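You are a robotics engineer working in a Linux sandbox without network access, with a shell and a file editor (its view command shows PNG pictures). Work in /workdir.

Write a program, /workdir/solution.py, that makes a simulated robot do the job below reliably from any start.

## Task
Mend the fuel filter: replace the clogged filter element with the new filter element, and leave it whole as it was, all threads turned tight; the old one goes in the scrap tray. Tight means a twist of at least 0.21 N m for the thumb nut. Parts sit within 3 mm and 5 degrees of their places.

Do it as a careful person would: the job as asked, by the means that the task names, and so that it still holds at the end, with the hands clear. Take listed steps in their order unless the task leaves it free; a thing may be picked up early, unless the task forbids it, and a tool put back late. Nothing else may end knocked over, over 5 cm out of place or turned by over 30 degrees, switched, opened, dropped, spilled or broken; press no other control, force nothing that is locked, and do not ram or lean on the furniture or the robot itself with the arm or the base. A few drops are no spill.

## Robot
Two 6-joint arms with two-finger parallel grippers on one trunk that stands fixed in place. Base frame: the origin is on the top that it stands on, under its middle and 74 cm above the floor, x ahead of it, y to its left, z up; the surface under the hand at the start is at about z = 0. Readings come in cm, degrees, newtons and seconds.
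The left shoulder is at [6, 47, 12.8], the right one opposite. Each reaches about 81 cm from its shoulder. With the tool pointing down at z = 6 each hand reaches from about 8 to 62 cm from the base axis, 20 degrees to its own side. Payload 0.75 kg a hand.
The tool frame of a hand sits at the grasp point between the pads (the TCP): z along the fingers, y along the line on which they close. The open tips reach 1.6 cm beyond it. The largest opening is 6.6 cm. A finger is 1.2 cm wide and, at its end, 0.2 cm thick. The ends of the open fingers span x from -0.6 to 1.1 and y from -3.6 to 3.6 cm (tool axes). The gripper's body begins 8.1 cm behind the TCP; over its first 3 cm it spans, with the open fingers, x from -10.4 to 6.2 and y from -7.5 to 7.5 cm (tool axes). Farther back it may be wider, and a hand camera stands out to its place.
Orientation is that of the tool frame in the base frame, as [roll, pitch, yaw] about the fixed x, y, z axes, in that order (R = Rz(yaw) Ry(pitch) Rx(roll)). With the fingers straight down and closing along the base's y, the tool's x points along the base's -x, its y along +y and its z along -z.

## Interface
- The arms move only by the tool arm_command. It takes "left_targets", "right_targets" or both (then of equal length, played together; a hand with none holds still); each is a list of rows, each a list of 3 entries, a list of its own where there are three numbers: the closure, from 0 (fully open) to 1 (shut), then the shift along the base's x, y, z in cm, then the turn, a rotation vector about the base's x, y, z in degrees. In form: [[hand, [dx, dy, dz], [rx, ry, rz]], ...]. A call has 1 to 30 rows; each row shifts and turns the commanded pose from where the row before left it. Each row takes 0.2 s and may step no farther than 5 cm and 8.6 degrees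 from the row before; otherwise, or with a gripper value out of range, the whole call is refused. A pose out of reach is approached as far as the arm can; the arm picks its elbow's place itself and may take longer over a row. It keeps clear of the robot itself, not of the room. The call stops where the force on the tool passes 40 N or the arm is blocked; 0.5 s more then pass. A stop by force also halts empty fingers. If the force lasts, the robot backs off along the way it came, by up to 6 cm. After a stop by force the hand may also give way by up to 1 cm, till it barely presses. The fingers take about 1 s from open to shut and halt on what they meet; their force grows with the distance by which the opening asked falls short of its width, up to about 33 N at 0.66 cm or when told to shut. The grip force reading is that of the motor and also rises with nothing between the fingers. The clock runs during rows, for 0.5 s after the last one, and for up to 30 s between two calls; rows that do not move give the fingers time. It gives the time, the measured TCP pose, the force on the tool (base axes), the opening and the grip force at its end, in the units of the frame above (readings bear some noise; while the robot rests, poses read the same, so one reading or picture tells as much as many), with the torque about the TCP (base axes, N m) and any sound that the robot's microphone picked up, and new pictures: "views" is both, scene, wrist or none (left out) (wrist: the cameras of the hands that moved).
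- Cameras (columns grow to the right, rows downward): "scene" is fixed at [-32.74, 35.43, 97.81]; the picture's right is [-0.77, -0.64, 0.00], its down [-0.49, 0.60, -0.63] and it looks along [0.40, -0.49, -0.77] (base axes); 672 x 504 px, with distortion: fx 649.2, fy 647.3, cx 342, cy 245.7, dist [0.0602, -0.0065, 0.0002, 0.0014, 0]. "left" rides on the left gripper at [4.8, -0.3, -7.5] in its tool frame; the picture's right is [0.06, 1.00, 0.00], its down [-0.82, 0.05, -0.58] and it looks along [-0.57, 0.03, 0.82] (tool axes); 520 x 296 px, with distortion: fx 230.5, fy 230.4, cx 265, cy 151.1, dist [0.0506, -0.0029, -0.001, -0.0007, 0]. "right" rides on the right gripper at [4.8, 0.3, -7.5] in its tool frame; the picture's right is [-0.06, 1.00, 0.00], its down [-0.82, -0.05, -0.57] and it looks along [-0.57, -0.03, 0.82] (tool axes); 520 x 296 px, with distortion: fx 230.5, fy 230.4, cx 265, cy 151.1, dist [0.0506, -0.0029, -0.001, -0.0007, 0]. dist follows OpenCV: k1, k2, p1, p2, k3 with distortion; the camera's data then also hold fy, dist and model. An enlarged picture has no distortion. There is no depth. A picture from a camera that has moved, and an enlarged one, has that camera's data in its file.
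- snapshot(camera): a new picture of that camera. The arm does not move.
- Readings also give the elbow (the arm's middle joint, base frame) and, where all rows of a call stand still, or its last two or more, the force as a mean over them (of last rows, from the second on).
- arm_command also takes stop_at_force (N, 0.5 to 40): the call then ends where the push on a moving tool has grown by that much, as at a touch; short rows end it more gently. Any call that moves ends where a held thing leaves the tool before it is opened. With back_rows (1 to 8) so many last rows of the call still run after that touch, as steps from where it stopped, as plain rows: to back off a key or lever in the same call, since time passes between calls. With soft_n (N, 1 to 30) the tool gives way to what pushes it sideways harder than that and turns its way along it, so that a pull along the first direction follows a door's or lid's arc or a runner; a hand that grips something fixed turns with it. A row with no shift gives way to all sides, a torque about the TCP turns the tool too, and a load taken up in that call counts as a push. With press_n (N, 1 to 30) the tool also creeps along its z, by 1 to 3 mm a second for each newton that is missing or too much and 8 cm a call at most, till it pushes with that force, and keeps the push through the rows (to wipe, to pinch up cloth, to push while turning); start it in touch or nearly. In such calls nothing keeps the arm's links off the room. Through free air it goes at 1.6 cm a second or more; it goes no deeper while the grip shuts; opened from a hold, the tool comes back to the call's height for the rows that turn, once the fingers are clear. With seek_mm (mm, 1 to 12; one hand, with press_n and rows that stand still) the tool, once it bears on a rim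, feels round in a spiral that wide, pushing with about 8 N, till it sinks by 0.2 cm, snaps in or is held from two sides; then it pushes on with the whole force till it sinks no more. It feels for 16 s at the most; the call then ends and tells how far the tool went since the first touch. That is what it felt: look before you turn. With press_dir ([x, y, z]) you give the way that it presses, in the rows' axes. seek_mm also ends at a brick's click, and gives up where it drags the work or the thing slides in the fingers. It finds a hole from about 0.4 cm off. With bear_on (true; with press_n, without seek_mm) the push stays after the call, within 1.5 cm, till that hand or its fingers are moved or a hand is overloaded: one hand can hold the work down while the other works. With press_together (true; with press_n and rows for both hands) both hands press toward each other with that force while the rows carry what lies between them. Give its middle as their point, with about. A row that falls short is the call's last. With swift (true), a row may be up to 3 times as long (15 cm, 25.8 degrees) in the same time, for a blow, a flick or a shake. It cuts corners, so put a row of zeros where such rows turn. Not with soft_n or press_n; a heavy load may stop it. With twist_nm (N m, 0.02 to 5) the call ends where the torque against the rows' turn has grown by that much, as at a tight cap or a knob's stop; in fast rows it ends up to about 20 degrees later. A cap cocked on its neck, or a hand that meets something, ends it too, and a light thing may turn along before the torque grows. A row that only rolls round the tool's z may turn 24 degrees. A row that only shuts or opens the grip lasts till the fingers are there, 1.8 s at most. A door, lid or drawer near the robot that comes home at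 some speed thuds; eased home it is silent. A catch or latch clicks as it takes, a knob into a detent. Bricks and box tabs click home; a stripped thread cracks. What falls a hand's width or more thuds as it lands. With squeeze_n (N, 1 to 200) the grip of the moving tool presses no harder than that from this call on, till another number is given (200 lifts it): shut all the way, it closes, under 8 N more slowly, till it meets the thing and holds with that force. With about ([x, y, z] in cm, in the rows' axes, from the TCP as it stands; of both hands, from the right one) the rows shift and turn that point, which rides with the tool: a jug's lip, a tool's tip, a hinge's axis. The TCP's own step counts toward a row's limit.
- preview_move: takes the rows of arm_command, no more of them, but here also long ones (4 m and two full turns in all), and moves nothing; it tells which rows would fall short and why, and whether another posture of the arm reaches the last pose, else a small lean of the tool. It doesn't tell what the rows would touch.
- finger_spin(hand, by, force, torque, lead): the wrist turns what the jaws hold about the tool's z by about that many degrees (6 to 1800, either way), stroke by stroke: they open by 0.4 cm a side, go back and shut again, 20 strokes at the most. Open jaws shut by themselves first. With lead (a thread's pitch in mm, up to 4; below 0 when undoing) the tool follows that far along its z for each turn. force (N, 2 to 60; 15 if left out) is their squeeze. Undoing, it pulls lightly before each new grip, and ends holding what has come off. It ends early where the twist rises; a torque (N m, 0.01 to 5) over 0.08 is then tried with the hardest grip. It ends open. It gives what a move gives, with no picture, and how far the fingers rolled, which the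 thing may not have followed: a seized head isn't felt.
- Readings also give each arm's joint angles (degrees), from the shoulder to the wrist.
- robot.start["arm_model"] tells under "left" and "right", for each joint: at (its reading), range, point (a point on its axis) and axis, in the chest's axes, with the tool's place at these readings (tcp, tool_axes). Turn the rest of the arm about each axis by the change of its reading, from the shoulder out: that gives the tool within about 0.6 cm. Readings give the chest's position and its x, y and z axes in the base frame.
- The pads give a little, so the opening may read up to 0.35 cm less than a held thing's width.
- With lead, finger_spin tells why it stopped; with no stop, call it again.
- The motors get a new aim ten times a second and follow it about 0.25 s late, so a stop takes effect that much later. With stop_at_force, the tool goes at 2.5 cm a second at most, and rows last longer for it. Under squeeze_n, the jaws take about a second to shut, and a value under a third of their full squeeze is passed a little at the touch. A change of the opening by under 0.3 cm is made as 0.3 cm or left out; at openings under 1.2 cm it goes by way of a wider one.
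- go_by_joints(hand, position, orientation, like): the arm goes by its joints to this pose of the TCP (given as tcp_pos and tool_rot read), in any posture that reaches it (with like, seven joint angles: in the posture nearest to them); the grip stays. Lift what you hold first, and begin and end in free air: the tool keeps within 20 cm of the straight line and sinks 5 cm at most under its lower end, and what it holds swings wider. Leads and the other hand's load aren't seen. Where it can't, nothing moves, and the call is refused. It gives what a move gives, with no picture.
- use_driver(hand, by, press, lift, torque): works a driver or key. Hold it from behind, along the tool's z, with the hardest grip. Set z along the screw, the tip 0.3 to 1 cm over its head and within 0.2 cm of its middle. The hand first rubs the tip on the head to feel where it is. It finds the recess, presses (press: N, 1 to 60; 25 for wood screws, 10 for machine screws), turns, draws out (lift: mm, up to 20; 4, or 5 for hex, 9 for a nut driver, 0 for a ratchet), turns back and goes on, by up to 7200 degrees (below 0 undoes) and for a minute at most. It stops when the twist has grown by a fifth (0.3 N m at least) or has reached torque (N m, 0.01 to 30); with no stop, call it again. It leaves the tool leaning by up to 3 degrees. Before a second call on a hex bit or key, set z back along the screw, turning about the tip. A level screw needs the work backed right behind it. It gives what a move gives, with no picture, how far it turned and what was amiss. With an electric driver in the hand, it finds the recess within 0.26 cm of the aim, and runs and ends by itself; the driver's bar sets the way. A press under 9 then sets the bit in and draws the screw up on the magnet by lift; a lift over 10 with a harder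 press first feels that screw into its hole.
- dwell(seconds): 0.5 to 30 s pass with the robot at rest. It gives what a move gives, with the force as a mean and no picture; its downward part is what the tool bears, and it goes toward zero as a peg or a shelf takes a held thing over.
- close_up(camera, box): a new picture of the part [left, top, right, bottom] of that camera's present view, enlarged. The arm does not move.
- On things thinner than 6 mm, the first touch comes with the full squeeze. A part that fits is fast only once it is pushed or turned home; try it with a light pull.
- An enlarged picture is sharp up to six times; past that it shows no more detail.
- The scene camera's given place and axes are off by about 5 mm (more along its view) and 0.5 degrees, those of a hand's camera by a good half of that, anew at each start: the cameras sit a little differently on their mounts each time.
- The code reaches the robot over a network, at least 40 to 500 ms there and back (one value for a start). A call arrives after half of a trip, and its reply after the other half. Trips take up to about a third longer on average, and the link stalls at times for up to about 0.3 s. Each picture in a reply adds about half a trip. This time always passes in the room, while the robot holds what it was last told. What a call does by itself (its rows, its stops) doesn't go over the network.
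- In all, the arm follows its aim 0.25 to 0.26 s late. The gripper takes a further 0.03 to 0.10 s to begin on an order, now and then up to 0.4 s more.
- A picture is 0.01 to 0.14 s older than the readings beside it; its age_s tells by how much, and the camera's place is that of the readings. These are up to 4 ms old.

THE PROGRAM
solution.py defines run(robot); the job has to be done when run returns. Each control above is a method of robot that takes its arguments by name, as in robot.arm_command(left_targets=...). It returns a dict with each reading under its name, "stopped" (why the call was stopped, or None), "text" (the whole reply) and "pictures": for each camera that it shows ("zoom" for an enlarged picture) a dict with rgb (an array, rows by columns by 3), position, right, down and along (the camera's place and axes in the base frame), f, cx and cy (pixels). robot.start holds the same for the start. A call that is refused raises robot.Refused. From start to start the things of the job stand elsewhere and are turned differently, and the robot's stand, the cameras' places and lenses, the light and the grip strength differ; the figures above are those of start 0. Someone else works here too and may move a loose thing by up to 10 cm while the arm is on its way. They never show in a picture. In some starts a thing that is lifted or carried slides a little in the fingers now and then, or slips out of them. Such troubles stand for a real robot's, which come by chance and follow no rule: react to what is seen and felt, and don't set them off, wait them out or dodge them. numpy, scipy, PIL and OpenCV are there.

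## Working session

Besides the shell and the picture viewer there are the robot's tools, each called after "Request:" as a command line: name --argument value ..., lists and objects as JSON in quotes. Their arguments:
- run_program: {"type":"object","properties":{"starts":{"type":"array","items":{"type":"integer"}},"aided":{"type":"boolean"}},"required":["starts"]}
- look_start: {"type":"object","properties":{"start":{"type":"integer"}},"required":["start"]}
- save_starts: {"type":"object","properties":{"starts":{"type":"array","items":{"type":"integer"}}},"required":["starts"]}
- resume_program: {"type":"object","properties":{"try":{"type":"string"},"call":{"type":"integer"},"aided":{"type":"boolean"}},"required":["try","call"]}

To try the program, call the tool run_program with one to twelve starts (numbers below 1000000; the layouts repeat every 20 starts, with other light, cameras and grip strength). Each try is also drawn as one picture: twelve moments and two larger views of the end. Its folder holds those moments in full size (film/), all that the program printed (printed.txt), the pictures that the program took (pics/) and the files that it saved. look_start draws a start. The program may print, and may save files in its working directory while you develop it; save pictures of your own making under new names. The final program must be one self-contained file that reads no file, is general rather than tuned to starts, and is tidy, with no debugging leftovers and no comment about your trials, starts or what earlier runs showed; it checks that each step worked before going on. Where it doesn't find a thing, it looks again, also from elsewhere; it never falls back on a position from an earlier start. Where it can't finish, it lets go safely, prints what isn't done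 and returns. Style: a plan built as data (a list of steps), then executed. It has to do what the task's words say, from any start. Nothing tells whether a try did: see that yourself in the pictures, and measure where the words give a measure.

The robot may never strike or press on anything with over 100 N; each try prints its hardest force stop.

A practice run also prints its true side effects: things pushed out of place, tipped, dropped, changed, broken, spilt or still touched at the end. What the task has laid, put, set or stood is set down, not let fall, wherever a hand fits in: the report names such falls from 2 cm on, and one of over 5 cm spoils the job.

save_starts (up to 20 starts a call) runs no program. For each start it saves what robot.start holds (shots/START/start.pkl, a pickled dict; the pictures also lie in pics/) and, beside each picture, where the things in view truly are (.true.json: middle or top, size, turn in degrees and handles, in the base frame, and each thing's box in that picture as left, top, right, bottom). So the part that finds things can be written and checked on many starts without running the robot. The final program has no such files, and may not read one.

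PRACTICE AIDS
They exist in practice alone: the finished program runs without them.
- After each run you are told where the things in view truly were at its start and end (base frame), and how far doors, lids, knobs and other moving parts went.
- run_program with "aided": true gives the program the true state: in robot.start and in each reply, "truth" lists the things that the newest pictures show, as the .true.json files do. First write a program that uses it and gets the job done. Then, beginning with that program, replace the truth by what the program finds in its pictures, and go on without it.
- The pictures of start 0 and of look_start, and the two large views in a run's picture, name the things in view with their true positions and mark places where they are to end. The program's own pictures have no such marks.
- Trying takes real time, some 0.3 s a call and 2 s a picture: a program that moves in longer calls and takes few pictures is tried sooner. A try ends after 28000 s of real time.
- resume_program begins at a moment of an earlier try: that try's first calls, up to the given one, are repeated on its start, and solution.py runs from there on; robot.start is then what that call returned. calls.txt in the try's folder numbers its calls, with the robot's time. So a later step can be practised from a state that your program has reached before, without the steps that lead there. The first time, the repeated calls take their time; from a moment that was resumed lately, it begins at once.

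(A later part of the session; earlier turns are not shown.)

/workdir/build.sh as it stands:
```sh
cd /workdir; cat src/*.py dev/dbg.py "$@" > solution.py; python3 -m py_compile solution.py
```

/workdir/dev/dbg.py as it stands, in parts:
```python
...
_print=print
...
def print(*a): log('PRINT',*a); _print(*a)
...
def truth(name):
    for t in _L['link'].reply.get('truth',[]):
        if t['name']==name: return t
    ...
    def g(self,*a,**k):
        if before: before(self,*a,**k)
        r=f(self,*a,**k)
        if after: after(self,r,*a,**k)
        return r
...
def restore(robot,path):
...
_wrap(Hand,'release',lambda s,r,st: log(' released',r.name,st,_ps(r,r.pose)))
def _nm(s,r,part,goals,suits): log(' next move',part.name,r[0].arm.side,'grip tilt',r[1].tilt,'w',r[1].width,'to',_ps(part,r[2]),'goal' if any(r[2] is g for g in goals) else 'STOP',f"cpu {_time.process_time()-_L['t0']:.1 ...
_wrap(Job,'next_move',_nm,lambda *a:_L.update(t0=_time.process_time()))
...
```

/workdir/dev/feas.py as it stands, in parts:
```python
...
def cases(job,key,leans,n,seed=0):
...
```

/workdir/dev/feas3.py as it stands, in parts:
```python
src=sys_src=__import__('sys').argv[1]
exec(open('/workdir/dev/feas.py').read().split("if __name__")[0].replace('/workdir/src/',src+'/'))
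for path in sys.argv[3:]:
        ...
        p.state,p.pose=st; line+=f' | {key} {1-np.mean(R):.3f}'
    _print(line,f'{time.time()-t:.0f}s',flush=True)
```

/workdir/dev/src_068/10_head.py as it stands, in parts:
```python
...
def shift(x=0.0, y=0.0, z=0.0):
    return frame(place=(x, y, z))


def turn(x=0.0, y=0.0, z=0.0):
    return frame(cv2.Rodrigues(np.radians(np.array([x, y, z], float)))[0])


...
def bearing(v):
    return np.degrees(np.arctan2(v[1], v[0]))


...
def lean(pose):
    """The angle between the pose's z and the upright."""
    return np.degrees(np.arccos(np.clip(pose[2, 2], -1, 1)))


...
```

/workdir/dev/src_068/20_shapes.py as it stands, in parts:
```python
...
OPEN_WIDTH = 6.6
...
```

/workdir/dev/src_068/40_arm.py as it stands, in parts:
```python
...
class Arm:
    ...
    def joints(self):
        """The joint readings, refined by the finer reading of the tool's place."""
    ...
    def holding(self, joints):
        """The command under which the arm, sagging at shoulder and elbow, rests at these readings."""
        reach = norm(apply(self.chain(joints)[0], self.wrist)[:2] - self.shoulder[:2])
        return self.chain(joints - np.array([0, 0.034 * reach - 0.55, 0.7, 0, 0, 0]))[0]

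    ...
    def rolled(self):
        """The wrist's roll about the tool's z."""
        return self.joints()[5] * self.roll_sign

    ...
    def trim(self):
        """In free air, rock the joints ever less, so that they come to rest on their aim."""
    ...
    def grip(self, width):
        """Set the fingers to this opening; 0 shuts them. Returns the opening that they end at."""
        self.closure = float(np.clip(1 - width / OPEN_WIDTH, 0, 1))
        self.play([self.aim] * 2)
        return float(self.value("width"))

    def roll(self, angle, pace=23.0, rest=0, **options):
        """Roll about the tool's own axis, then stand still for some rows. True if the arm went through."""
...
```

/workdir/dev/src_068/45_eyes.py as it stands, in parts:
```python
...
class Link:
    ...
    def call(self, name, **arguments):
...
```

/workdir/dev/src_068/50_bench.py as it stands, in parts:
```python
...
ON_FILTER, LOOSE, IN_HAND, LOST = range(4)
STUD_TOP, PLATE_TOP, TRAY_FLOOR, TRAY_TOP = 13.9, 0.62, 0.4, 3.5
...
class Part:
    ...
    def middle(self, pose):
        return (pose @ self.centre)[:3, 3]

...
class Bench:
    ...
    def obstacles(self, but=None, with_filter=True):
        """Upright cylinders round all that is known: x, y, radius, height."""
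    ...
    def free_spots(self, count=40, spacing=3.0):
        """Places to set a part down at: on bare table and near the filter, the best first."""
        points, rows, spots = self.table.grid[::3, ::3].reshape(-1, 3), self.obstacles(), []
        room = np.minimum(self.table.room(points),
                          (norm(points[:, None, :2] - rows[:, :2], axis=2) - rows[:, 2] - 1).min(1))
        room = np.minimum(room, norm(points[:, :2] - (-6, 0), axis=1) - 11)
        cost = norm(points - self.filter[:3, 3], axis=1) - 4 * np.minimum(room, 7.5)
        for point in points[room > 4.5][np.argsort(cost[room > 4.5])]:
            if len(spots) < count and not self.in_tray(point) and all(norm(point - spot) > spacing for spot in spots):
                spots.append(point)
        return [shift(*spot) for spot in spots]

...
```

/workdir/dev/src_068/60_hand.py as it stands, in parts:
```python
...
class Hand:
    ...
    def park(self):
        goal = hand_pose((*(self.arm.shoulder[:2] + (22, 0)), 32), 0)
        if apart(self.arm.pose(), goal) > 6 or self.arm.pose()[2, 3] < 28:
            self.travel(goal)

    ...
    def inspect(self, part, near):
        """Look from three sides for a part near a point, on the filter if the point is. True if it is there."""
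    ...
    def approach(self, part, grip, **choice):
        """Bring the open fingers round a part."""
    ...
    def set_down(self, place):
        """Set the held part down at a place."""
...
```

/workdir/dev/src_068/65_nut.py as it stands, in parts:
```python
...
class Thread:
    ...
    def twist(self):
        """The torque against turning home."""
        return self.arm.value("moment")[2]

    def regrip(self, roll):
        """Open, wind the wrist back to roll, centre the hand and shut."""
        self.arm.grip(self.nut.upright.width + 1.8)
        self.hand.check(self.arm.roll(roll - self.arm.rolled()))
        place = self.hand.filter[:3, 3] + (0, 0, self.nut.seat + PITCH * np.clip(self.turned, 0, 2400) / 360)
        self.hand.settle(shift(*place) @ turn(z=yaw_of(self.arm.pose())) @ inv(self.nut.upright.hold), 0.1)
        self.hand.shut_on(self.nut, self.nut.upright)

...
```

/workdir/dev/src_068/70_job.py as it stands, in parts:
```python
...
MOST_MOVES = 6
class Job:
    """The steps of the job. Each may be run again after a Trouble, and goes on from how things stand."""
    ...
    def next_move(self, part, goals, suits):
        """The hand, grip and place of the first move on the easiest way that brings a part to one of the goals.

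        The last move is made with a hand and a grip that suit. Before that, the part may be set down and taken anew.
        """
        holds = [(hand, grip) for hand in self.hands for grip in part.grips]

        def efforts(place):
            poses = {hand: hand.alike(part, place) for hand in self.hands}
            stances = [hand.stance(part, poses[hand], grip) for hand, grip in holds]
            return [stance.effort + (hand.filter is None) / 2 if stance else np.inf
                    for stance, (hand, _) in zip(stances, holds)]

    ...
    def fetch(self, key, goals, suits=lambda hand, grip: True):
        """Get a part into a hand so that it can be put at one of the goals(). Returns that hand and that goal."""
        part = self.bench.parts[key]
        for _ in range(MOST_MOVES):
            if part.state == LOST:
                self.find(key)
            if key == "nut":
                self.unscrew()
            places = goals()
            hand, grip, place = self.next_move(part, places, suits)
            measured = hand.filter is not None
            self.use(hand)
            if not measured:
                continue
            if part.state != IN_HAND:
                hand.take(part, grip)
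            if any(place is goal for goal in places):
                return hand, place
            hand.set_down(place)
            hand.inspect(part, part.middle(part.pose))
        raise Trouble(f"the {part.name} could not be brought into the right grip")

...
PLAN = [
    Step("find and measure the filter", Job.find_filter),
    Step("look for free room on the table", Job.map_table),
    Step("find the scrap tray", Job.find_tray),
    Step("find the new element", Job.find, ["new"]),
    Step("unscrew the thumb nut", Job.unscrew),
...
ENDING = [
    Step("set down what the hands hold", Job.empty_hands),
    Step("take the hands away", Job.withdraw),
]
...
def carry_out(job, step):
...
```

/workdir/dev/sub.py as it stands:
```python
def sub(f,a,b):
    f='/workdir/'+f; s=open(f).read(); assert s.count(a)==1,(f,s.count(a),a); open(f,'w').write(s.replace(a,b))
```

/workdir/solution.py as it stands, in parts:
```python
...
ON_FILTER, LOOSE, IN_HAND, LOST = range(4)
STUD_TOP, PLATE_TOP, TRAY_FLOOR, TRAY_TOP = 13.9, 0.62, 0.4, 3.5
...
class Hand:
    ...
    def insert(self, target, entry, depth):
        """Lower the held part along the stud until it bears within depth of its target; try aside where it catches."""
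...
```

```bash
cd /workdir && cat dev/feas.py; for d in runs/066_*; do echo $d $(grep "=====" $d/log.txt | grep "new element in\|cover on\|start the thumb" | sed -E 's/.*#([0-9]+)\].*/\1/' | tr '\n' ' ') $(grep -m1 calibrated $d/log.txt | cut -c1-80); done
```

```text
# feas.py state.pkl key lean [n] : where a first grip exists
import glob,json,pickle,os,sys,time
os.chdir('/tmp'); exec(''.join(open(f).read() for f in sorted(glob.glob('/workdir/src/*.py'))+['/workdir/dev/dbg.py'])); os.chdir('/workdir'); print=_print
class Rb: start={}; Refused=Exception
def cases(job,key,leans,n,seed=0):
    rng=np.random.default_rng(seed); b=job.bench; p=b.parts[key]; p.state=LOST; F=b.filter[:3,3]; ob=b.obstacles(); out=[]
    while len(out)<n:
        spot=F+(-4,0,0)+rng.normal(0,14,3)*(1,1,0); l=leans[rng.integers(len(leans))]
        pose=shift(*spot[:2],b.floor(spot))@turn(z=rng.uniform(0,360))@p.postures(l,360)[0]
        pts=apply(pose,np.vstack([Lathe.spun(c,np.arange(12)*np.pi/6) for c in p.shape.corners]))
        if clearance(pts,ob)<0.05 or spot[0]<F[0]-27 or spot[0]>F[0]+15 or len({b.floor(x) for x in pts})>1: continue
        out.append((spot,l,pose))
    return out
if __name__=='__main__':
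  for path in sys.argv[2:]:
    job=restore(Rb,path); b=job.bench; line=path.split('/')[1]
    for key,leans in (('nut',[90]),('cover',[90]),('new',[90])):
        p=b.parts[key]; st=p.state,p.pose; R=[]
        for spot,l,pose in cases(job,key,leans,int(sys.argv[1])):
            p.state,p.pose=LOOSE,pose
            R.append(min([s.effort for h in job.hands for A in [h.alike(p,pose)] for g in p.grips for s in [h.stance(p,A,g.hold)] if s],default=np.inf))
        p.state,p.pose=st; R=np.array(R); line+=f' | {key}{leans[0]:.0f} {np.isinf(R).mean():.2f} {((R>15)&~np.isinf(R)).mean():.2f}'
    print(line,flush=True)
runs/066_start3112 266 432 496 [40s #16] calibrated left [26.17 4.85 0. ] -269.84 true [27.0, 5.0, 9.7]
runs/066_start3113 222 296 354 [38s #16] calibrated right [11.75 -9.87 0. ] -269.28 true [12.0, -10.0, 9.7]
runs/066_start3114 217 325 410 [40s #17] calibrated right [12.32 -9.93 0. ] -269.28 true [12.0, -10.0, 9.7]
runs/066_start3115 238 340 639 [30s #14] calibrated right [12.72 -9.74 0. ] -269.62 true [12.0, -10.0, 9.7]
runs/066_start3116 244 448 647 [37s #16] calibrated right [10.98 -9.49 0. ] 89.78 true [12.0, -10.0, 9.7]
runs/066_start3117 196 263 318 [36s #16] calibrated right [ 26.22 -14.44 0. ] 89.58 true [27.0, -15.0, 9.7]
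runs/066_start3118 203 393 444 [36s #16] calibrated right [12.49 -9.78 0. ] 89.96 true [12.0, -10.0, 9.7]
runs/066_start3119 226 407 461 [37s #16] calibrated left [13.6 4.88 0. ] -269.67 true [13.0, 5.0, 9.7]
runs/066_start3120 223 354 416 [35s #15] calibrated right [11.43 -9.67 0. ] 89.71 true [12.0, -10.0, 9.7]
runs/066_start3123 237 299 381 [35s #16] calibrated right [ 26.95 -14.64 0. ] -269.12 true [27.0, -15.0, 9.
runs/066_start3126 246 349 460 [46s #16] calibrated left [27.43 4.83 0. ] -269.54 true [27.0, 5.0, 9.7]
runs/066_start3128 200 299 415 [34s #15] calibrated right [11.37 -9.82 0. ] 90.0 true [12.0, -10.0, 9.7]
```

```bash
cd /workdir && cat > dev/cycle.py <<'E'
# cycle.py SRC key n state.pkl... : how many moves the planner needs from random fallen poses
src=__import__('sys').argv[1]
exec(open('/workdir/dev/feas.py').read().split("if __name__")[0].replace('/workdir/src/',src+'/'))
import inspect as _insp
key,n=sys.argv[2],int(sys.argv[3]); LE=dict(nut=[90,180],cover=[90,139.4,180],new=[90],old=[90])
for path in sys.argv[4:]:
    job=restore(Rb,path); b=job.bench; p=b.parts[key]; rng=np.random.default_rng(1); out=[]; t=time.time()
    goals=[b.filter@shift(z=STUD_TOP if key=='nut' else p.seat)]
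    suits=(lambda h,g: h is job.main and g.tilt==0) if key=='nut' else (lambda h,g: 0<=g.tilt<=30)
    for spot,l,pose in cases(job,key,LE[key],n):
        p.state,p.pose=LOOSE,pose; trail=[]
        for k in range(8):
            try: hand,grip,place=job.next_move(p,goals,suits)
            except Trouble: trail.append('X'); break
            if place is goals[0]: break
            m=p.middle(place); trail.append(f"{hand.arm.side[0]}{grip.tilt}>({m[0]:.0f},{m[1]:.0f},{lean(place):.0f},{bearing(place[:3,2]):.0f})")
            p.pose=shift(*m)@shift(*rng.normal(0,.4,2))@turn(z=rng.normal(0,3))@shift(*-m)@place
        out.append('X' if 'X' in trail else str(len(trail)))
        if len(trail)>3: _print('   ',spot.round(),l,' '.join(trail),flush=True)
    _print(path.split('/')[1],key,''.join(out),f'{time.time()-t:.0f}s',flush=True)
E
export OMP_NUM_THREADS=1 OPENBLAS_NUM_THREADS=1
(timeout 560 python3 dev/cycle.py /workdir/dev/src_068 nut 12 runs/066_start3112/state_496.pkl > /tmp/c1.txt 2>&1 &
timeout 560 python3 dev/cycle.py /workdir/dev/src_068 nut 12 runs/066_start3126/state_460.pkl > /tmp/c2.txt 2>&1; wait); cat /tmp/c1.txt /tmp/c2.txt
```

```text
066_start3112 nut 233332322321 243s
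066_start3126 nut 233333223221 240s
```

```bash
cd /workdir && cat > dev/t26.py <<'E'
def run(robot):
    job=Job(robot)
    for step in PLAN[:4]+ENDING: carry_out(job,step)
E
./build.sh dev/t26.py
```

```text
(no output)
```

Request:
run_program --starts '[6012]' --aided true

```text
start 6012: the program ran to its end; ended at 131 s after 52 calls; force stops 0; side effects: none; picture: runs/070_start6012/film.png
truly, at the start (base frame, cm): new filter element middle [22.3, -18.2, 4.1], turned -85.0 degrees; filter cover middle [27.0, 5.0, 9.7], turned -90.0 degrees; thumb nut middle [27.0, 5.0, 13.5], turned -90.0 degrees; scrap top [30.0, 26.0, 0.4], turned -90.0 degrees; scrap tray middle [30.0, 26.0, 1.8], turned -90.0 degrees; leaflet middle [54.0, 6.7, 13.3], turned -101.0 degrees; valve pack middle [29.4, 41.0, 1.1], turned 180.0 degrees; ball bearing middle [3.4, 9.0, 0.7], turned -97.0 degrees
truly, at the end (base frame, cm): new filter element middle [22.3, -18.2, 4.1], turned -85.0 degrees; filter cover middle [27.0, 5.0, 9.7], turned -90.0 degrees; thumb nut middle [27.0, 5.0, 13.5], turned -90.0 degrees; scrap top [30.0, 26.0, 0.4], turned -90.0 degrees; valve pack middle [29.4, 41.0, 1.1], turned 180.0 degrees; scrap tray middle [30.0, 26.0, 1.8], turned -90.0 degrees; duct tape middle [59.0, -50.0, 2.4], turned -30.0 degrees
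```

```bash
cd /workdir && cp dev/clean_068.py solution.py; ls runs/070_start6012 | grep state; python3 - <<'P'
import sys; sys.path.insert(0,'dev')
from sub import sub
sub('dev/cycle.py',"    goals=[b.filter","""    if key=='nut': b.parts['new'].state=b.parts['cover'].state=ON_FILTER
    if b.parts['old'].state==ON_FILTER: b.parts['old'].state,b.parts['old'].pose=LOOSE,b.tray@shift(1.5,0,TRAY_FLOOR)
    goals=[b.filter""")
P
export OMP_NUM_THREADS=1 OPENBLAS_NUM_THREADS=1
S=$(ls runs/070_start6012/state_* | sort -t_ -k3 -n | tail -1); echo $S; timeout 560 python3 dev/cycle.py /workdir/dev/src_068 nut 8 $S
```

```text
state_0.pkl
state_16.pkl
state_23.pkl
state_27.pkl
state_48.pkl
runs/070_start6012/state_48.pkl
    [27. 23.  0.] 90 l-80>(14,15,90,135) l90>(15,-6,90,-135) l90>(14,15,90,180) l50>(14,26,0,0)
    [ 5. -5.  0.] 180 r-130>(32,-9,90,135) r90>(15,-6,90,-135) l90>(14,15,90,180) l50>(14,26,0,0)
    [20. 13.  0.] 180 l-130>(12,20,90,90) l90>(15,-6,90,-135) l90>(14,15,90,180) l90>(15,-6,90,-135) l90>(14,15,90,180) l50>(14,26,0,0)
    [18. 25.  0.] 90 l90>(14,15,90,180) l90>(15,-6,90,-135) l90>(14,15,90,180) l50>(14,26,0,0)
070_start6012 nut 43436342 246s
```

```bash
cd /workdir && cmp solution.py dev/clean_068.py && diff -r src dev/src_068 && echo unchanged; grep -n "free_spots\|resting_places\|next_move" src/*.py dev/dbg.py dev/mock.py
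```

```text
unchanged
src/50_bench.py:168:    def free_spots(self, count=40, spacing=3.0):
src/50_bench.py:180:    def resting_places(self, part):
src/50_bench.py:181:        return [spot @ posture for spot in self.free_spots(5, 9) for posture in part.rests(45)]
src/70_job.py:145:    def next_move(self, part, goals, suits):
src/70_job.py:167:            stops = [spot @ posture for spot in self.bench.free_spots(5, 9) for posture in postures]
src/70_job.py:178:        stops = self.bench.resting_places(part)
src/70_job.py:197:            hand, grip, place = self.next_move(part, places, suits)
src/70_job.py:221:            for spot in self.bench.free_spots():
src/70_job.py:306:                hand, place = self.fetch(key, lambda: self.bench.resting_places(part))
dev/dbg.py:99:_wrap(Job,'next_move',_nm,lambda *a:_L.update(t0=_time.process_time()))
```

```bash
cd /workdir && python3 - <<'P'
import sys; sys.path.insert(0,'dev')
from sub import sub
sub('src/50_bench.py','''    def free_spots(self, count=40, spacing=3.0):''','''    def free_spots(self, count=40, spacing=3.0, but=None):''')
sub('src/50_bench.py','''self.table.grid[::3, ::3].reshape(-1, 3), self.obstacles(), []''','''self.table.grid[::3, ::3].reshape(-1, 3), self.obstacles(but), []''')
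sub('src/70_job.py','''    def next_move(self, part, goals, suits):''','''    def next_move(self, part, goals, suits, used):''')
sub('src/70_job.py','''        The last move is made with a hand and a grip that suit. Before that, the part may be set down and taken anew.
''','''        The last move is made with a hand and a grip that suit. Before that, the part may be set down and taken anew,
        at stops that are the same wherever it lies, so that each move goes on with the way; but at none already used.
''')
sub('src/70_job.py','''            stops = [spot @ posture for spot in self.bench.free_spots(5, 9) for posture in postures]
''','''            stops = [spot @ posture for spot in self.bench.free_spots(5, 9, but=part) for posture in postures]
            stops = [stop for stop in stops if not any(np.allclose(stop, other) for other in used)]
''')
sub('src/70_job.py','''        part = self.bench.parts[key]
        for _ in range(MOST_MOVES):''','''        part, used = self.bench.parts[key], []
        for _ in range(MOST_MOVES):''')
sub('src/70_job.py','self.next_move(part, places, suits)','self.next_move(part, places, suits, used)')
sub('src/70_job.py','''            hand.set_down(place)
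            hand.inspect(part, part.middle(part.pose))''','''            used.append(place)
            hand.set_down(place)
            hand.inspect(part, part.middle(part.pose))''')
sub('dev/dbg.py','def _nm(s,r,part,goals,suits):','def _nm(s,r,part,goals,suits,*u):')
sub('dev/cycle.py','p.state,p.pose=LOOSE,pose; trail=[]','p.state,p.pose=LOOSE,pose; trail=[]; used=[]')
sub('dev/cycle.py','job.next_move(p,goals,suits)','job.next_move(p,goals,suits,*([] if "068" in src else [used]))')
sub('dev/cycle.py','            m=p.middle(place);','            used.append(place); m=p.middle(place);')
P
export OMP_NUM_THREADS=1 OPENBLAS_NUM_THREADS=1
(timeout 560 python3 dev/cycle.py /workdir/src nut 16 runs/070_start6012/state_48.pkl > /tmp/c1.txt 2>&1 &
timeout 560 python3 dev/cycle.py /workdir/src nut 12 runs/066_start3112/state_496.pkl runs/066_start3126/state_460.pkl > /tmp/c2.txt 2>&1; wait); cat /tmp/c1.txt /tmp/c2.txt
```

```text
070_start6012 nut 2333332223212232 352s
066_start3112 nut 233333223331 290s
```

```bash
cd /workdir && for f in dev/t19.py dev/t20.py dev/t21.py dev/t23.py dev/t24.py; do echo "--- $f"; cat $f; done; grep -l "0.30\|0\.3\b" dev/t[0-9]*.py
```

```text
--- dev/t19.py
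# re-judge all saved inspections under variants; writes pickle
exec(open('/workdir/dev/t6.py').read().split("if __name__")[0])
cv2.setNumThreads(1)
def variant(V,kind):
    for v in V:
        light={'mean':v.colour.mean(2),'max':v.colour.max(2)}[kind]
        v.tones=np.dstack([light,v.colour[...,0]-v.colour[...,2]])
files=sorted(glob.glob('runs/*/inspect_*.pkl'))[int(sys.argv[1])::2]; out=[]
for f in files:
    try: d,V=load_inspect(f)
    except Exception as e: continue
    P=make_parts(); key=[k for k,p in P.items() if p.name==d['part']][0]; part=P[key]; near=d['near']; t=d['truth']; perched=bool(d['perched'])
    if t is None or 'filter' not in d or 'known' not in d: continue
    hid=[(PLATE,0),(BOWL,0)]+[(P[k].shape,P[k].seat) for k in {'nut':['cover'],'cover':['new']}.get(key,[])]
    hid=[(s,d['filter']@shift(z=z)) for s,z in hid]
    if perched: spots=[d['filter']@shift(z=z) for z in part.perches]
    else:
        seen=[m for v in V for m in matches(v,part.pieces,part.rests(45),d['known'],near[:2]-3.3,near[:2]+3.2)]
        spots=[shift(*part.middle(m.pose)[:2],0.0) for m in distinct(seen)[:2]]
    if not spots: continue
    row=dict(f=f,key=key,perched=perched,truth=t,near=near)
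    for kind in('mean','max'):
        variant(V,kind)
        R=lambda G: sorted((judge(V,part,g,perched,hid) for g in G),key=lambda m:-m.score)
        a=R(s@p for s in spots for p in ([shift()] if perched else part.rests(20))); b=R(m.pose for m in a[:4])
        row[kind]=[(float(m.score),part.middle(m.pose),lean(m.pose)) for m in(a[0],b[0])]
    out.append(row); pickle.dump(out,open(f'/tmp/t19_{sys.argv[1]}.pkl','wb'))
--- dev/t20.py
import pickle,numpy as np
R=pickle.load(open('/tmp/t19_0.pkl','rb'))+pickle.load(open('/tmp/t19_1.pkl','rb'))
print(len(R))
from collections import defaultdict
G=defaultdict(list)
for r in R:
    c=np.array(r['truth']['centre']); there=np.linalg.norm(c[:2]-r['near'][:2])<6.5 and (c[2]>4.5)==(r['near'][2]>4.5 or r['perched'] and c[2]>4.5) or np.linalg.norm(c-r['near'])<5
    G[(r['key'],r['perched'],bool(there))].append(r)
for k in sorted(G):
    print(k,len(G[k]))
    for kind in('mean','max'):
        for i in(0,1):
            s=np.array([r[kind][i][0] for r in G[k]]); e=np.array([np.linalg.norm(r[kind][i][1][:2]-np.array(r['truth']['centre'])[:2]) for r in G[k]])
            print('   ',kind,i,'score',np.percentile(s,[0,10,50,90,100]).round(2),'>0.4:',(s>.4).sum(),'>0.6:',(s>.6).sum(),'wrong place & >.4:',((s>.4)&(e>1.3)).sum())
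--- dev/t21.py
exec(open('/workdir/dev/feas.py').read().split("if __name__")[0])
job=restore(Rb,'runs/061_start3108/state_578.pkl'); b=job.bench; h=job.hands[1]; p=h.part
_print(b.filter[:3,3],[s[:2,3] for s in b.free_spots(5,9)])
hand,grip,place=job.next_move(p,[b.filter@shift(z=p.seat)],lambda h,g:0<=g.tilt<=30)
st=h.stance(p,h.alike(p,place),grip); _print(place[:3,3],st.effort,st.pose.round(2),'trapped',trapped(apply(st.pose,HAND),h.arm.shoulder),'wrist',apply(st.pose,h.arm.wrist),h.arm.solve(st.pose))
_print('now',h.arm.pose().round(2),h.arm.joints(),apply(h.arm.pose(),h.arm.wrist))
for q in h.arm.between(h.raised(h.arm.pose()),h.raised(st.pose))[::3]:
    pts=apply(q,h.bulk()); _print(q[:3,3],apply(q,h.arm.wrist),round(past_pole(pts),1),round(b.rise(pts),1),norm(off_pole(pts),axis=1).min().round(1))
--- dev/t23.py
exec(open('/workdir/dev/feas.py').read().split("if __name__")[0])
job=restore(Rb,'runs/061_start3103/state_163.pkl'); b=job.bench; p=b.parts['old']
_print(b.tray[:3,3],yaw_of(b.tray))
for x,y,yaw in ((26.04,6.87,91),(26.3,6.87,91),(25.8,6.87,91),(32.8,6.3,90),(29.4,10.7,0),(29.4,1.9,0),(26.3,3.5,90),(27,4,45),(20.2,6,90),(29,-3.9,0)):
    p.state,p.pose=LOOSE,shift(x,y,b.floor(np.array([x,y,0])))@turn(z=yaw)@p.postures(90,360)[0]
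    S=sorted(((s.effort,h.arm.side,g.tilt,s.pose) for h in job.hands for A in [h.alike(p,p.pose)] for g in p.grips for s in [h.stance(p,A,g)] if s),key=lambda r:r[0])
    _print(x,y,yaw,len(S),[(round(float(e),1),s,t,'roll',round(float(np.degrees(np.arcsin(q[2,1]))))) for e,s,t,q in S[:2]])
--- dev/t24.py
exec(open('/workdir/dev/feas.py').read().split("if __name__")[0])
job=restore(Rb,'runs/066_start3112/state_496.pkl'); b=job.bench; p=b.parts['nut']
_print(b.filter[:3,3],p.middle(p.pose))
hand,grip,place=job.next_move(p,[b.filter@shift(z=STUD_TOP)],lambda h,g:h is job.main and g.tilt==0)
st=hand.stance(p,hand.alike(p,p.pose),grip); _print(hand.arm.side,grip.tilt,st.effort,st.pose.round(2),place[:3,3],lean(place))
back=standoff(p,grip.hold); ob=b.obstacles(p)
for name,q in(('tool',st.pose),('back',st.pose@back),('goal',st.pose@back@shift(z=-2)),('held up',shift(-.24,-.14,1.41)@st.pose@back@shift(z=-2))):
    pts=apply(q,HAND)
    _print(name,q[:3,3],'gap palm',clearance(pts[:len(PALM)],ob).round(1),'fingers',clearance(pts[len(PALM):],ob).round(1),'stud top in tool',apply(inv(q)@b.filter,(0,0,13.9)),'wrist',apply(q,hand.arm.wrist), hand.arm.solve(q))
S=sorted(((s.effort,h.arm.side,g.tilt,g.width,180-lean(s.pose)) for h in job.hands for A in [h.alike(p,p.pose)] for g in p.grips for s in [h.stance(p,A,g)] if s))
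for s in S[:20]: _print(np.round(s[0],1),s[1:])
_print(hand.arm.points,hand.arm.wrist)
h=job.hands[0]; g=[g for g in p.grips if g.tilt==70][0]; q=h.stance(p,h.alike(p,p.pose),g).pose@shift(z=-1.1); pts=apply(q,HAND); _print(q.round(2))
d=np.maximum(norm(pts[:,None,:2]-ob[:,:2],axis=2)-ob[:,2],pts[:,2:]-ob[:,3]); 
for k in np.argsort(d.min(1))[:5]: _print(HAND[k],pts[k],d[k].min().round(1),ob[d[k].argmin()])
k=norm(off_pole(pts),axis=1).argmin(); _print('pole',HAND[k],pts[k],norm(off_pole(pts),axis=1).min())
dev/t15.py
dev/t17.py
dev/t2.py
```

```bash
cd /workdir && export OMP_NUM_THREADS=1 OPENBLAS_NUM_THREADS=1; R=runs/066_start
nohup sh -c "python3 dev/cycle.py /workdir/src nut 8 ${R}3113/state_354.pkl ${R}3115/state_639.pkl ${R}3116/state_647.pkl ${R}3117/state_318.pkl ${R}3118/state_444.pkl ${R}3119/state_461.pkl ${R}3120/state_416.pkl ${R}3123/state_381.pkl ${R}3126/state_460.pkl" > /tmp/c1.txt 2>&1 &
nohup sh -c "python3 dev/cycle.py /workdir/src cover 8 ${R}3112/state_432.pkl ${R}3113/state_296.pkl ${R}3117/state_263.pkl ${R}3119/state_407.pkl ${R}3120/state_354.pkl ${R}3123/state_299.pkl; python3 dev/cycle.py /workdir/src new 8 ${R}3112/state_266.pkl ${R}3113/state_222.pkl ${R}3117/state_196.pkl ${R}3119/state_226.pkl" > /tmp/c2.txt 2>&1 &
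sleep 570; cat /tmp/c1.txt /tmp/c2.txt
```

```text
066_start3113 nut 222221X2 112s
066_start3115 nut 222X221X 113s
066_start3116 nut 222231X2 142s
066_start3117 nut 22222212 149s
066_start3112 cover 22122212 132s
066_start3113 cover 22221X22 128s
066_start3117 cover 22222122 154s
066_start3119 cover 1XX11222 108s
```

```bash
cd /workdir && for f in dev/t15.py dev/t17.py; do echo "--- $f"; head -40 $f; done; grep -l "def run" dev/t*.py dev/exp*.py; grep -l "twist\|moment" dev/t*.py dev/exp*.py; sleep 420; cat /tmp/c1.txt /tmp/c2.txt
```

```text
--- dev/t15.py
# staged: let the cover go off-centre over the stud, so that it hangs
def _hang(job,off,ang):
    part=job.bench.parts['cover']
    hand,_=job.fetch('cover',lambda:[job.bench.filter@shift(z=part.seat)],lambda h,g:0<=g.tilt<=30)
    t=hand.offer(hand.filter@shift(z=part.seat),STUD_TOP+.8-part.seat)
    hand.move(shift(*off*heading(ang)[:2],STUD_TOP+.8-part.seat)@t@inv(hand.hold)); hand.move(shift(*off*heading(ang)[:2],STUD_TOP-2.6-part.seat)@t@inv(hand.hold))
    hand.release(LOST); hand.move(shift(z=6)@hand.arm.pose())
STAGE=PLAN[:7]
for off,ang in((1.2,200),(2.0,30),(2.6,110),(1.6,290)): STAGE+=[Step(f'hang {off}',_hang,[off,ang]),PLAN[6]]
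STAGE+=PLAN[7:]
ATTEMPTS=3
def run(robot):
    job=Job(robot)
    for step in STAGE:
        if not carry_out(job,step): break
    carry_out(job,ENDING[0]); carry_out(job,ENDING[1])
--- dev/t17.py
# staged: looks behind the pole, then parts let go off-centre over the stud
def _peek(job):
    for hand,s in zip(job.hands,(1,-1)):
        job.make_way(hand)
        for x,y in((-18,9.9),(-9,8),(-12,2),(-5,5),(-20,16)):
            for roll in(80,0,-80):
                try: hand.watch(np.array([x,s*y,3.]),roll=roll)
                except Trouble as t: print('peek',hand.arm.side,x,y,roll,t)
            try: hand.park()
            except Trouble as t: print('park',hand.arm.side,x,y,t)
def _hang(job,key,off,ang,z):
    part=job.bench.parts[key]
    hand,_=job.fetch(key,lambda:[job.bench.filter@shift(z=part.seat)],lambda h,g:0<=g.tilt<=30)
    t=hand.offer(hand.filter@shift(z=part.seat),STUD_TOP+.8-part.seat)
    hand.move(shift(*off*heading(ang)[:2],STUD_TOP+.8-part.seat)@t@inv(hand.hold)); hand.move(shift(*off*heading(ang)[:2],z-part.seat)@t@inv(hand.hold))
    hand.release(LOST); hand.move(shift(z=6)@hand.arm.pose())
STAGE=PLAN[:7]+[Step('peek',_peek)]+[Step('hang cover',_hang,['cover',2.0,30,11.3]),PLAN[6],PLAN[7],Step('hang new',_hang,['new',3.3,200,8.5]),PLAN[8],Step('hang cover',_hang,['cover',1.6,290,11.3])]+PLAN[9:]
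ATTEMPTS=4
def run(robot):
    job=Job(robot)
    for step in STAGE:
        if not carry_out(job,step): break
    carry_out(job,ENDING[0]); carry_out(job,ENDING[1])
dev/t11.py
dev/t12.py
dev/t15.py
dev/t17.py
dev/t22.py
dev/t25.py
dev/t26.py
dev/t8.py
dev/exp1.py
dev/exp10.py
dev/exp11.py
dev/exp2.py
dev/exp3.py
dev/exp4.py
dev/exp5.py
dev/exp6.py
dev/exp7.py
dev/exp8.py
dev/exp9.py
dev/t8.py
dev/exp1.py
dev/exp2.py
dev/exp3.py
dev/exp5.py
dev/exp6.py
dev/exp8.py
066_start3113 nut 222221X2 112s
066_start3115 nut 222X221X 113s
066_start3116 nut 222231X2 142s
066_start3117 nut 22222212 149s
066_start3118 nut 222X221X 108s
066_start3119 nut 1XX21222 126s
066_start3120 nut 222221X2 107s
066_start3123 nut 22222212 112s
066_start3112 cover 22122212 132s
066_start3113 cover 22221X22 128s
066_start3117 cover 22222122 154s
066_start3119 cover 1XX11222 108s
066_start3120 cover 2221X222 137s
066_start3123 cover 22222122 130s
066_start3112 new 11111111 62s
066_start3113 new 1211111X 73s
066_start3117 new 11211212 70s
```

```bash
cd /workdir && cat dev/t8.py; cat /tmp/c1.txt /tmp/c2.txt | tail -4; cat > /tmp/x.py <<'E'
exec(open('/workdir/dev/feas.py').read().split("if __name__")[0])
for path,key,LE,idx in (('runs/066_start3115/state_639.pkl','nut',[90,180],(3,7)),('runs/066_start3113/state_354.pkl','nut',[90,180],(6,)),('runs/066_start3119/state_461.pkl','nut',[90,180],(1,2)),('runs/066_start3119/state_407.pkl','cover',[90,139.4,180],(1,2)),('runs/066_start3113/state_296.pkl','cover',[90,139.4,180],(5,))):
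    job=restore(Rb,path); C=cases(job,key,LE,8)
    _print(path,key,job.bench.filter[:2,3].round(),job.bench.tray[:2,3].round(),[(C[i][0].round(1),C[i][1]) for i in idx])
E
python3 /tmp/x.py
```

```text
def run(robot):
    job=restore(robot,'/workdir/runs/038_start240/state_470.pkl')
    hand,nut,th=job.main,job.bench.parts['nut'],job.thread; arm=hand.arm
    def yaw():
        job.scene.link.call('snapshot',camera=arm.side); return (truth('thumb nut') or {}).get('yaw')
    hand.approach(nut,nut.upright,rolls=[0]); th.turned=0
    arm.grip(4.9)
    for s in (1,-1):
        z=[]
        for k in range(6): arm.roll(4*s,4.1,rest=2); z.append(float(th.twist()))
        print('open fingers, way',s,z)
    th.regrip(0); print('true yaw',yaw())
    for k in range(12):
        arm.roll(1.5,4.1,rest=2); t=float(th.twist()); print('home',round(arm.rolled(),1),t,yaw())
        if t>0.42: break
    th.regrip(0)
    for k in range(16):
        arm.roll(-1.5,4.1,rest=2); print('undo',round(arm.rolled(),1),float(th.twist()),yaw())
    arm.grip(OPEN_WIDTH)
066_start3123 cover 22222122 130s
066_start3112 new 11111111 62s
066_start3113 new 1211111X 73s
066_start3117 new 11211212 70s
runs/066_start3115/state_639.pkl nut [ 13. -10.] [15. 11.] [(array([ 6.5, -2.2,  0. ]), 180), (array([-9.3, -4.2,  0. ]), 180)]
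runs/066_start3113/state_354.pkl nut [ 12. -10.] [15. 11.] [(array([-10.3,  -4.3,   0. ]), 180)]
runs/066_start3119/state_461.pkl nut [13.  6.] [ 10. -15.] [(array([-8.6, -3.1,  0. ]), 90), (array([-8.4, -4.6,  0. ]), 180)]
runs/066_start3119/state_407.pkl cover [13.  6.] [ 10. -15.] [(array([-8.6, -3.1,  0. ]), 139.4), (array([-8.4, -4.6,  0. ]), 180)]
runs/066_start3113/state_296.pkl cover [ 12. -10.] [15. 11.] [(array([-10.3,  -4.3,   0. ]), 180)]
```

```bash
cd /workdir && cat > dev/t27.py <<'E'
def torque_test(job):
    hand,nut,th=job.main,job.bench.parts['nut'],job.thread; arm=hand.arm
    def yaw():
        job.scene.link.call('snapshot',camera=arm.side); return (truth('thumb nut') or {}).get('yaw')
    hand.approach(nut,nut.upright,rolls=[0]); th.turned=0
    arm.grip(4.9); z=[]
    for k in range(6): arm.roll(4,4.1,rest=2); z.append(float(th.twist()))
    print('open fingers',z)
    th.regrip(0); print('true yaw',yaw())
    for k in range(12):
        arm.roll(1.5,4.1,rest=2); t=float(th.twist()); print('home',round(arm.rolled(),1),round(t-np.median(z),2),yaw())
        if t-np.median(z)>0.36: break
    arm.grip(OPEN_WIDTH); hand.park()
def run(robot):
    job=restore(robot,'/workdir/runs/070_start6012/state_48.pkl'); b=job.bench
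    b.parts['new'].state=ON_FILTER; b.parts['old'].state,b.parts['old'].pose=LOOSE,b.tray@shift(1.5,0,TRAY_FLOOR)
    for h in job.hands: h.arm.aim=h.arm.holding(h.arm.joints()); h.arm.trim()
    torque_test(job)
E
./build.sh dev/t27.py
```

```text
(no output)
```

Request:
resume_program --try "069_start6012" --call 1292 --aided true

```text
start 6012: the program ran to its end; ended at 2425 s after 43 calls; force stops 0; side effects: none; picture: runs/071_start6012/film.png
truly, at the start (base frame, cm): new filter element middle [22.3, -18.2, 4.1], turned -85.0 degrees; filter cover middle [27.0, 5.0, 9.7], turned -90.0 degrees; thumb nut middle [27.0, 5.0, 13.5], turned -90.0 degrees; scrap top [30.0, 26.0, 0.4], turned -90.0 degrees; scrap tray middle [30.0, 26.0, 1.8], turned -90.0 degrees; leaflet middle [54.0, 6.7, 13.3], turned -101.0 degrees; valve pack middle [29.4, 41.0, 1.1], turned 180.0 degrees; ball bearing middle [3.4, 9.0, 0.7], turned -97.0 degrees
truly, at the end (base frame, cm): filter cover middle [27.0, 5.0, 9.7], turned -96.0 degrees; thumb nut middle [27.0, 5.0, 13.5], turned -2.0 degrees; clogged filter element middle [30.3, 27.4, 4.5], turned -66.0 degrees; scrap top [30.0, 26.0, 0.4], turned -90.0 degrees; valve pack middle [29.4, 41.0, 1.1], turned 180.0 degrees; scrap tray middle [30.0, 26.0, 1.8], turned -90.0 degrees; duct tape middle [59.0, -50.0, 2.4], turned -30.0 degrees
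open fingers [-0.01, 0.03, 0.06, 0.01, 0.0, 0.02]
true yaw -1.0
home 2.0 0.16 -1.0
home 3.9 0.01 -1.0
home 5.8 -0.08 -1.0
home 6.8 0.14 -1.0
home 7.9 0.26 -1.0
home 9.1 0.36 -1.0
home 10.3 0.42 -2.0
```

```bash
cd /workdir && ./build.sh
```

```text
(no output)
```

Request:
run_program --starts '[6012]' --aided true

```text
start 6012: the program ran to its end; ended at 854 s after 505 calls; force stops 0; side effects: none; picture: runs/072_start6012/film.png
truly, at the start (base frame, cm): new filter element middle [22.3, -18.2, 4.1], turned -85.0 degrees; filter cover middle [27.0, 5.0, 9.7], turned -90.0 degrees; thumb nut middle [27.0, 5.0, 13.5], turned -90.0 degrees; scrap top [30.0, 26.0, 0.4], turned -90.0 degrees; scrap tray middle [30.0, 26.0, 1.8], turned -90.0 degrees; leaflet middle [54.0, 6.7, 13.3], turned -101.0 degrees; valve pack middle [29.4, 41.0, 1.1], turned 180.0 degrees; ball bearing middle [3.4, 9.0, 0.7], turned -97.0 degrees
truly, at the end (base frame, cm): filter cover middle [26.9, 5.0, 9.7], turned -98.0 degrees; thumb nut middle [27.0, 5.0, 13.5], turned 54.0 degrees; clogged filter element middle [29.6, 27.1, 4.5], turned -66.0 degrees; scrap top [30.0, 26.0, 0.4], turned -90.0 degrees; valve pack middle [29.4, 41.0, 1.1], turned 180.0 degrees; scrap tray middle [30.0, 26.0, 1.8], turned -90.0 degrees; duct tape middle [59.0, -50.0, 2.4], turned -30.0 degrees
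Done: the filter is whole and tight with the new element, and the old one is in the scrap tray.
```

```bash
cd /workdir && grep "next move\|PRINT\|STOPPED\|inspected" runs/072_start6012/log.txt | cut -c1-200; ./build.sh dev/stress.py
```

```text
[120s #48]  inspected new element [ 21.6 -18.    4.1] True [ 21.98 -18.26   4.1 ] lean 0 to -26 true [22.3, -18.2, 4.1] tilt 0 yaw -85.0
[270s #124]  next move thumb nut left grip tilt 0 w 3.1 to [13.5  4.5  0.9] lean 0 to 0 goal cpu 0.5
[298s #141]  next move cover left grip tilt 0 w 3.1 to [13.5 15.   2.9] lean 0 to 0 goal cpu 0.9
[362s #184]  next move clogged element left grip tilt 0 w 5.3 to [29.1 27.3  4.5] lean 0 to 0 goal cpu 1.8
[430s #228]  next move new element right grip tilt 20 w 5.3 to [26.3   5.04  5.9 ] lean 0 to 0 goal cpu 0.9
[526s #301]  next move cover left grip tilt 0 w 3.1 to [26.3   5.04  9.7 ] lean 0 to 0 goal cpu 0.9
[612s #362]  next move thumb nut left grip tilt 0 w 3.1 to [26.3   5.04 14.8 ] lean 0 to 0 goal cpu 0.9
[854s #505] PRINT Done: the filter is whole and tight with the new element, and the old one is in the scrap tray.
```

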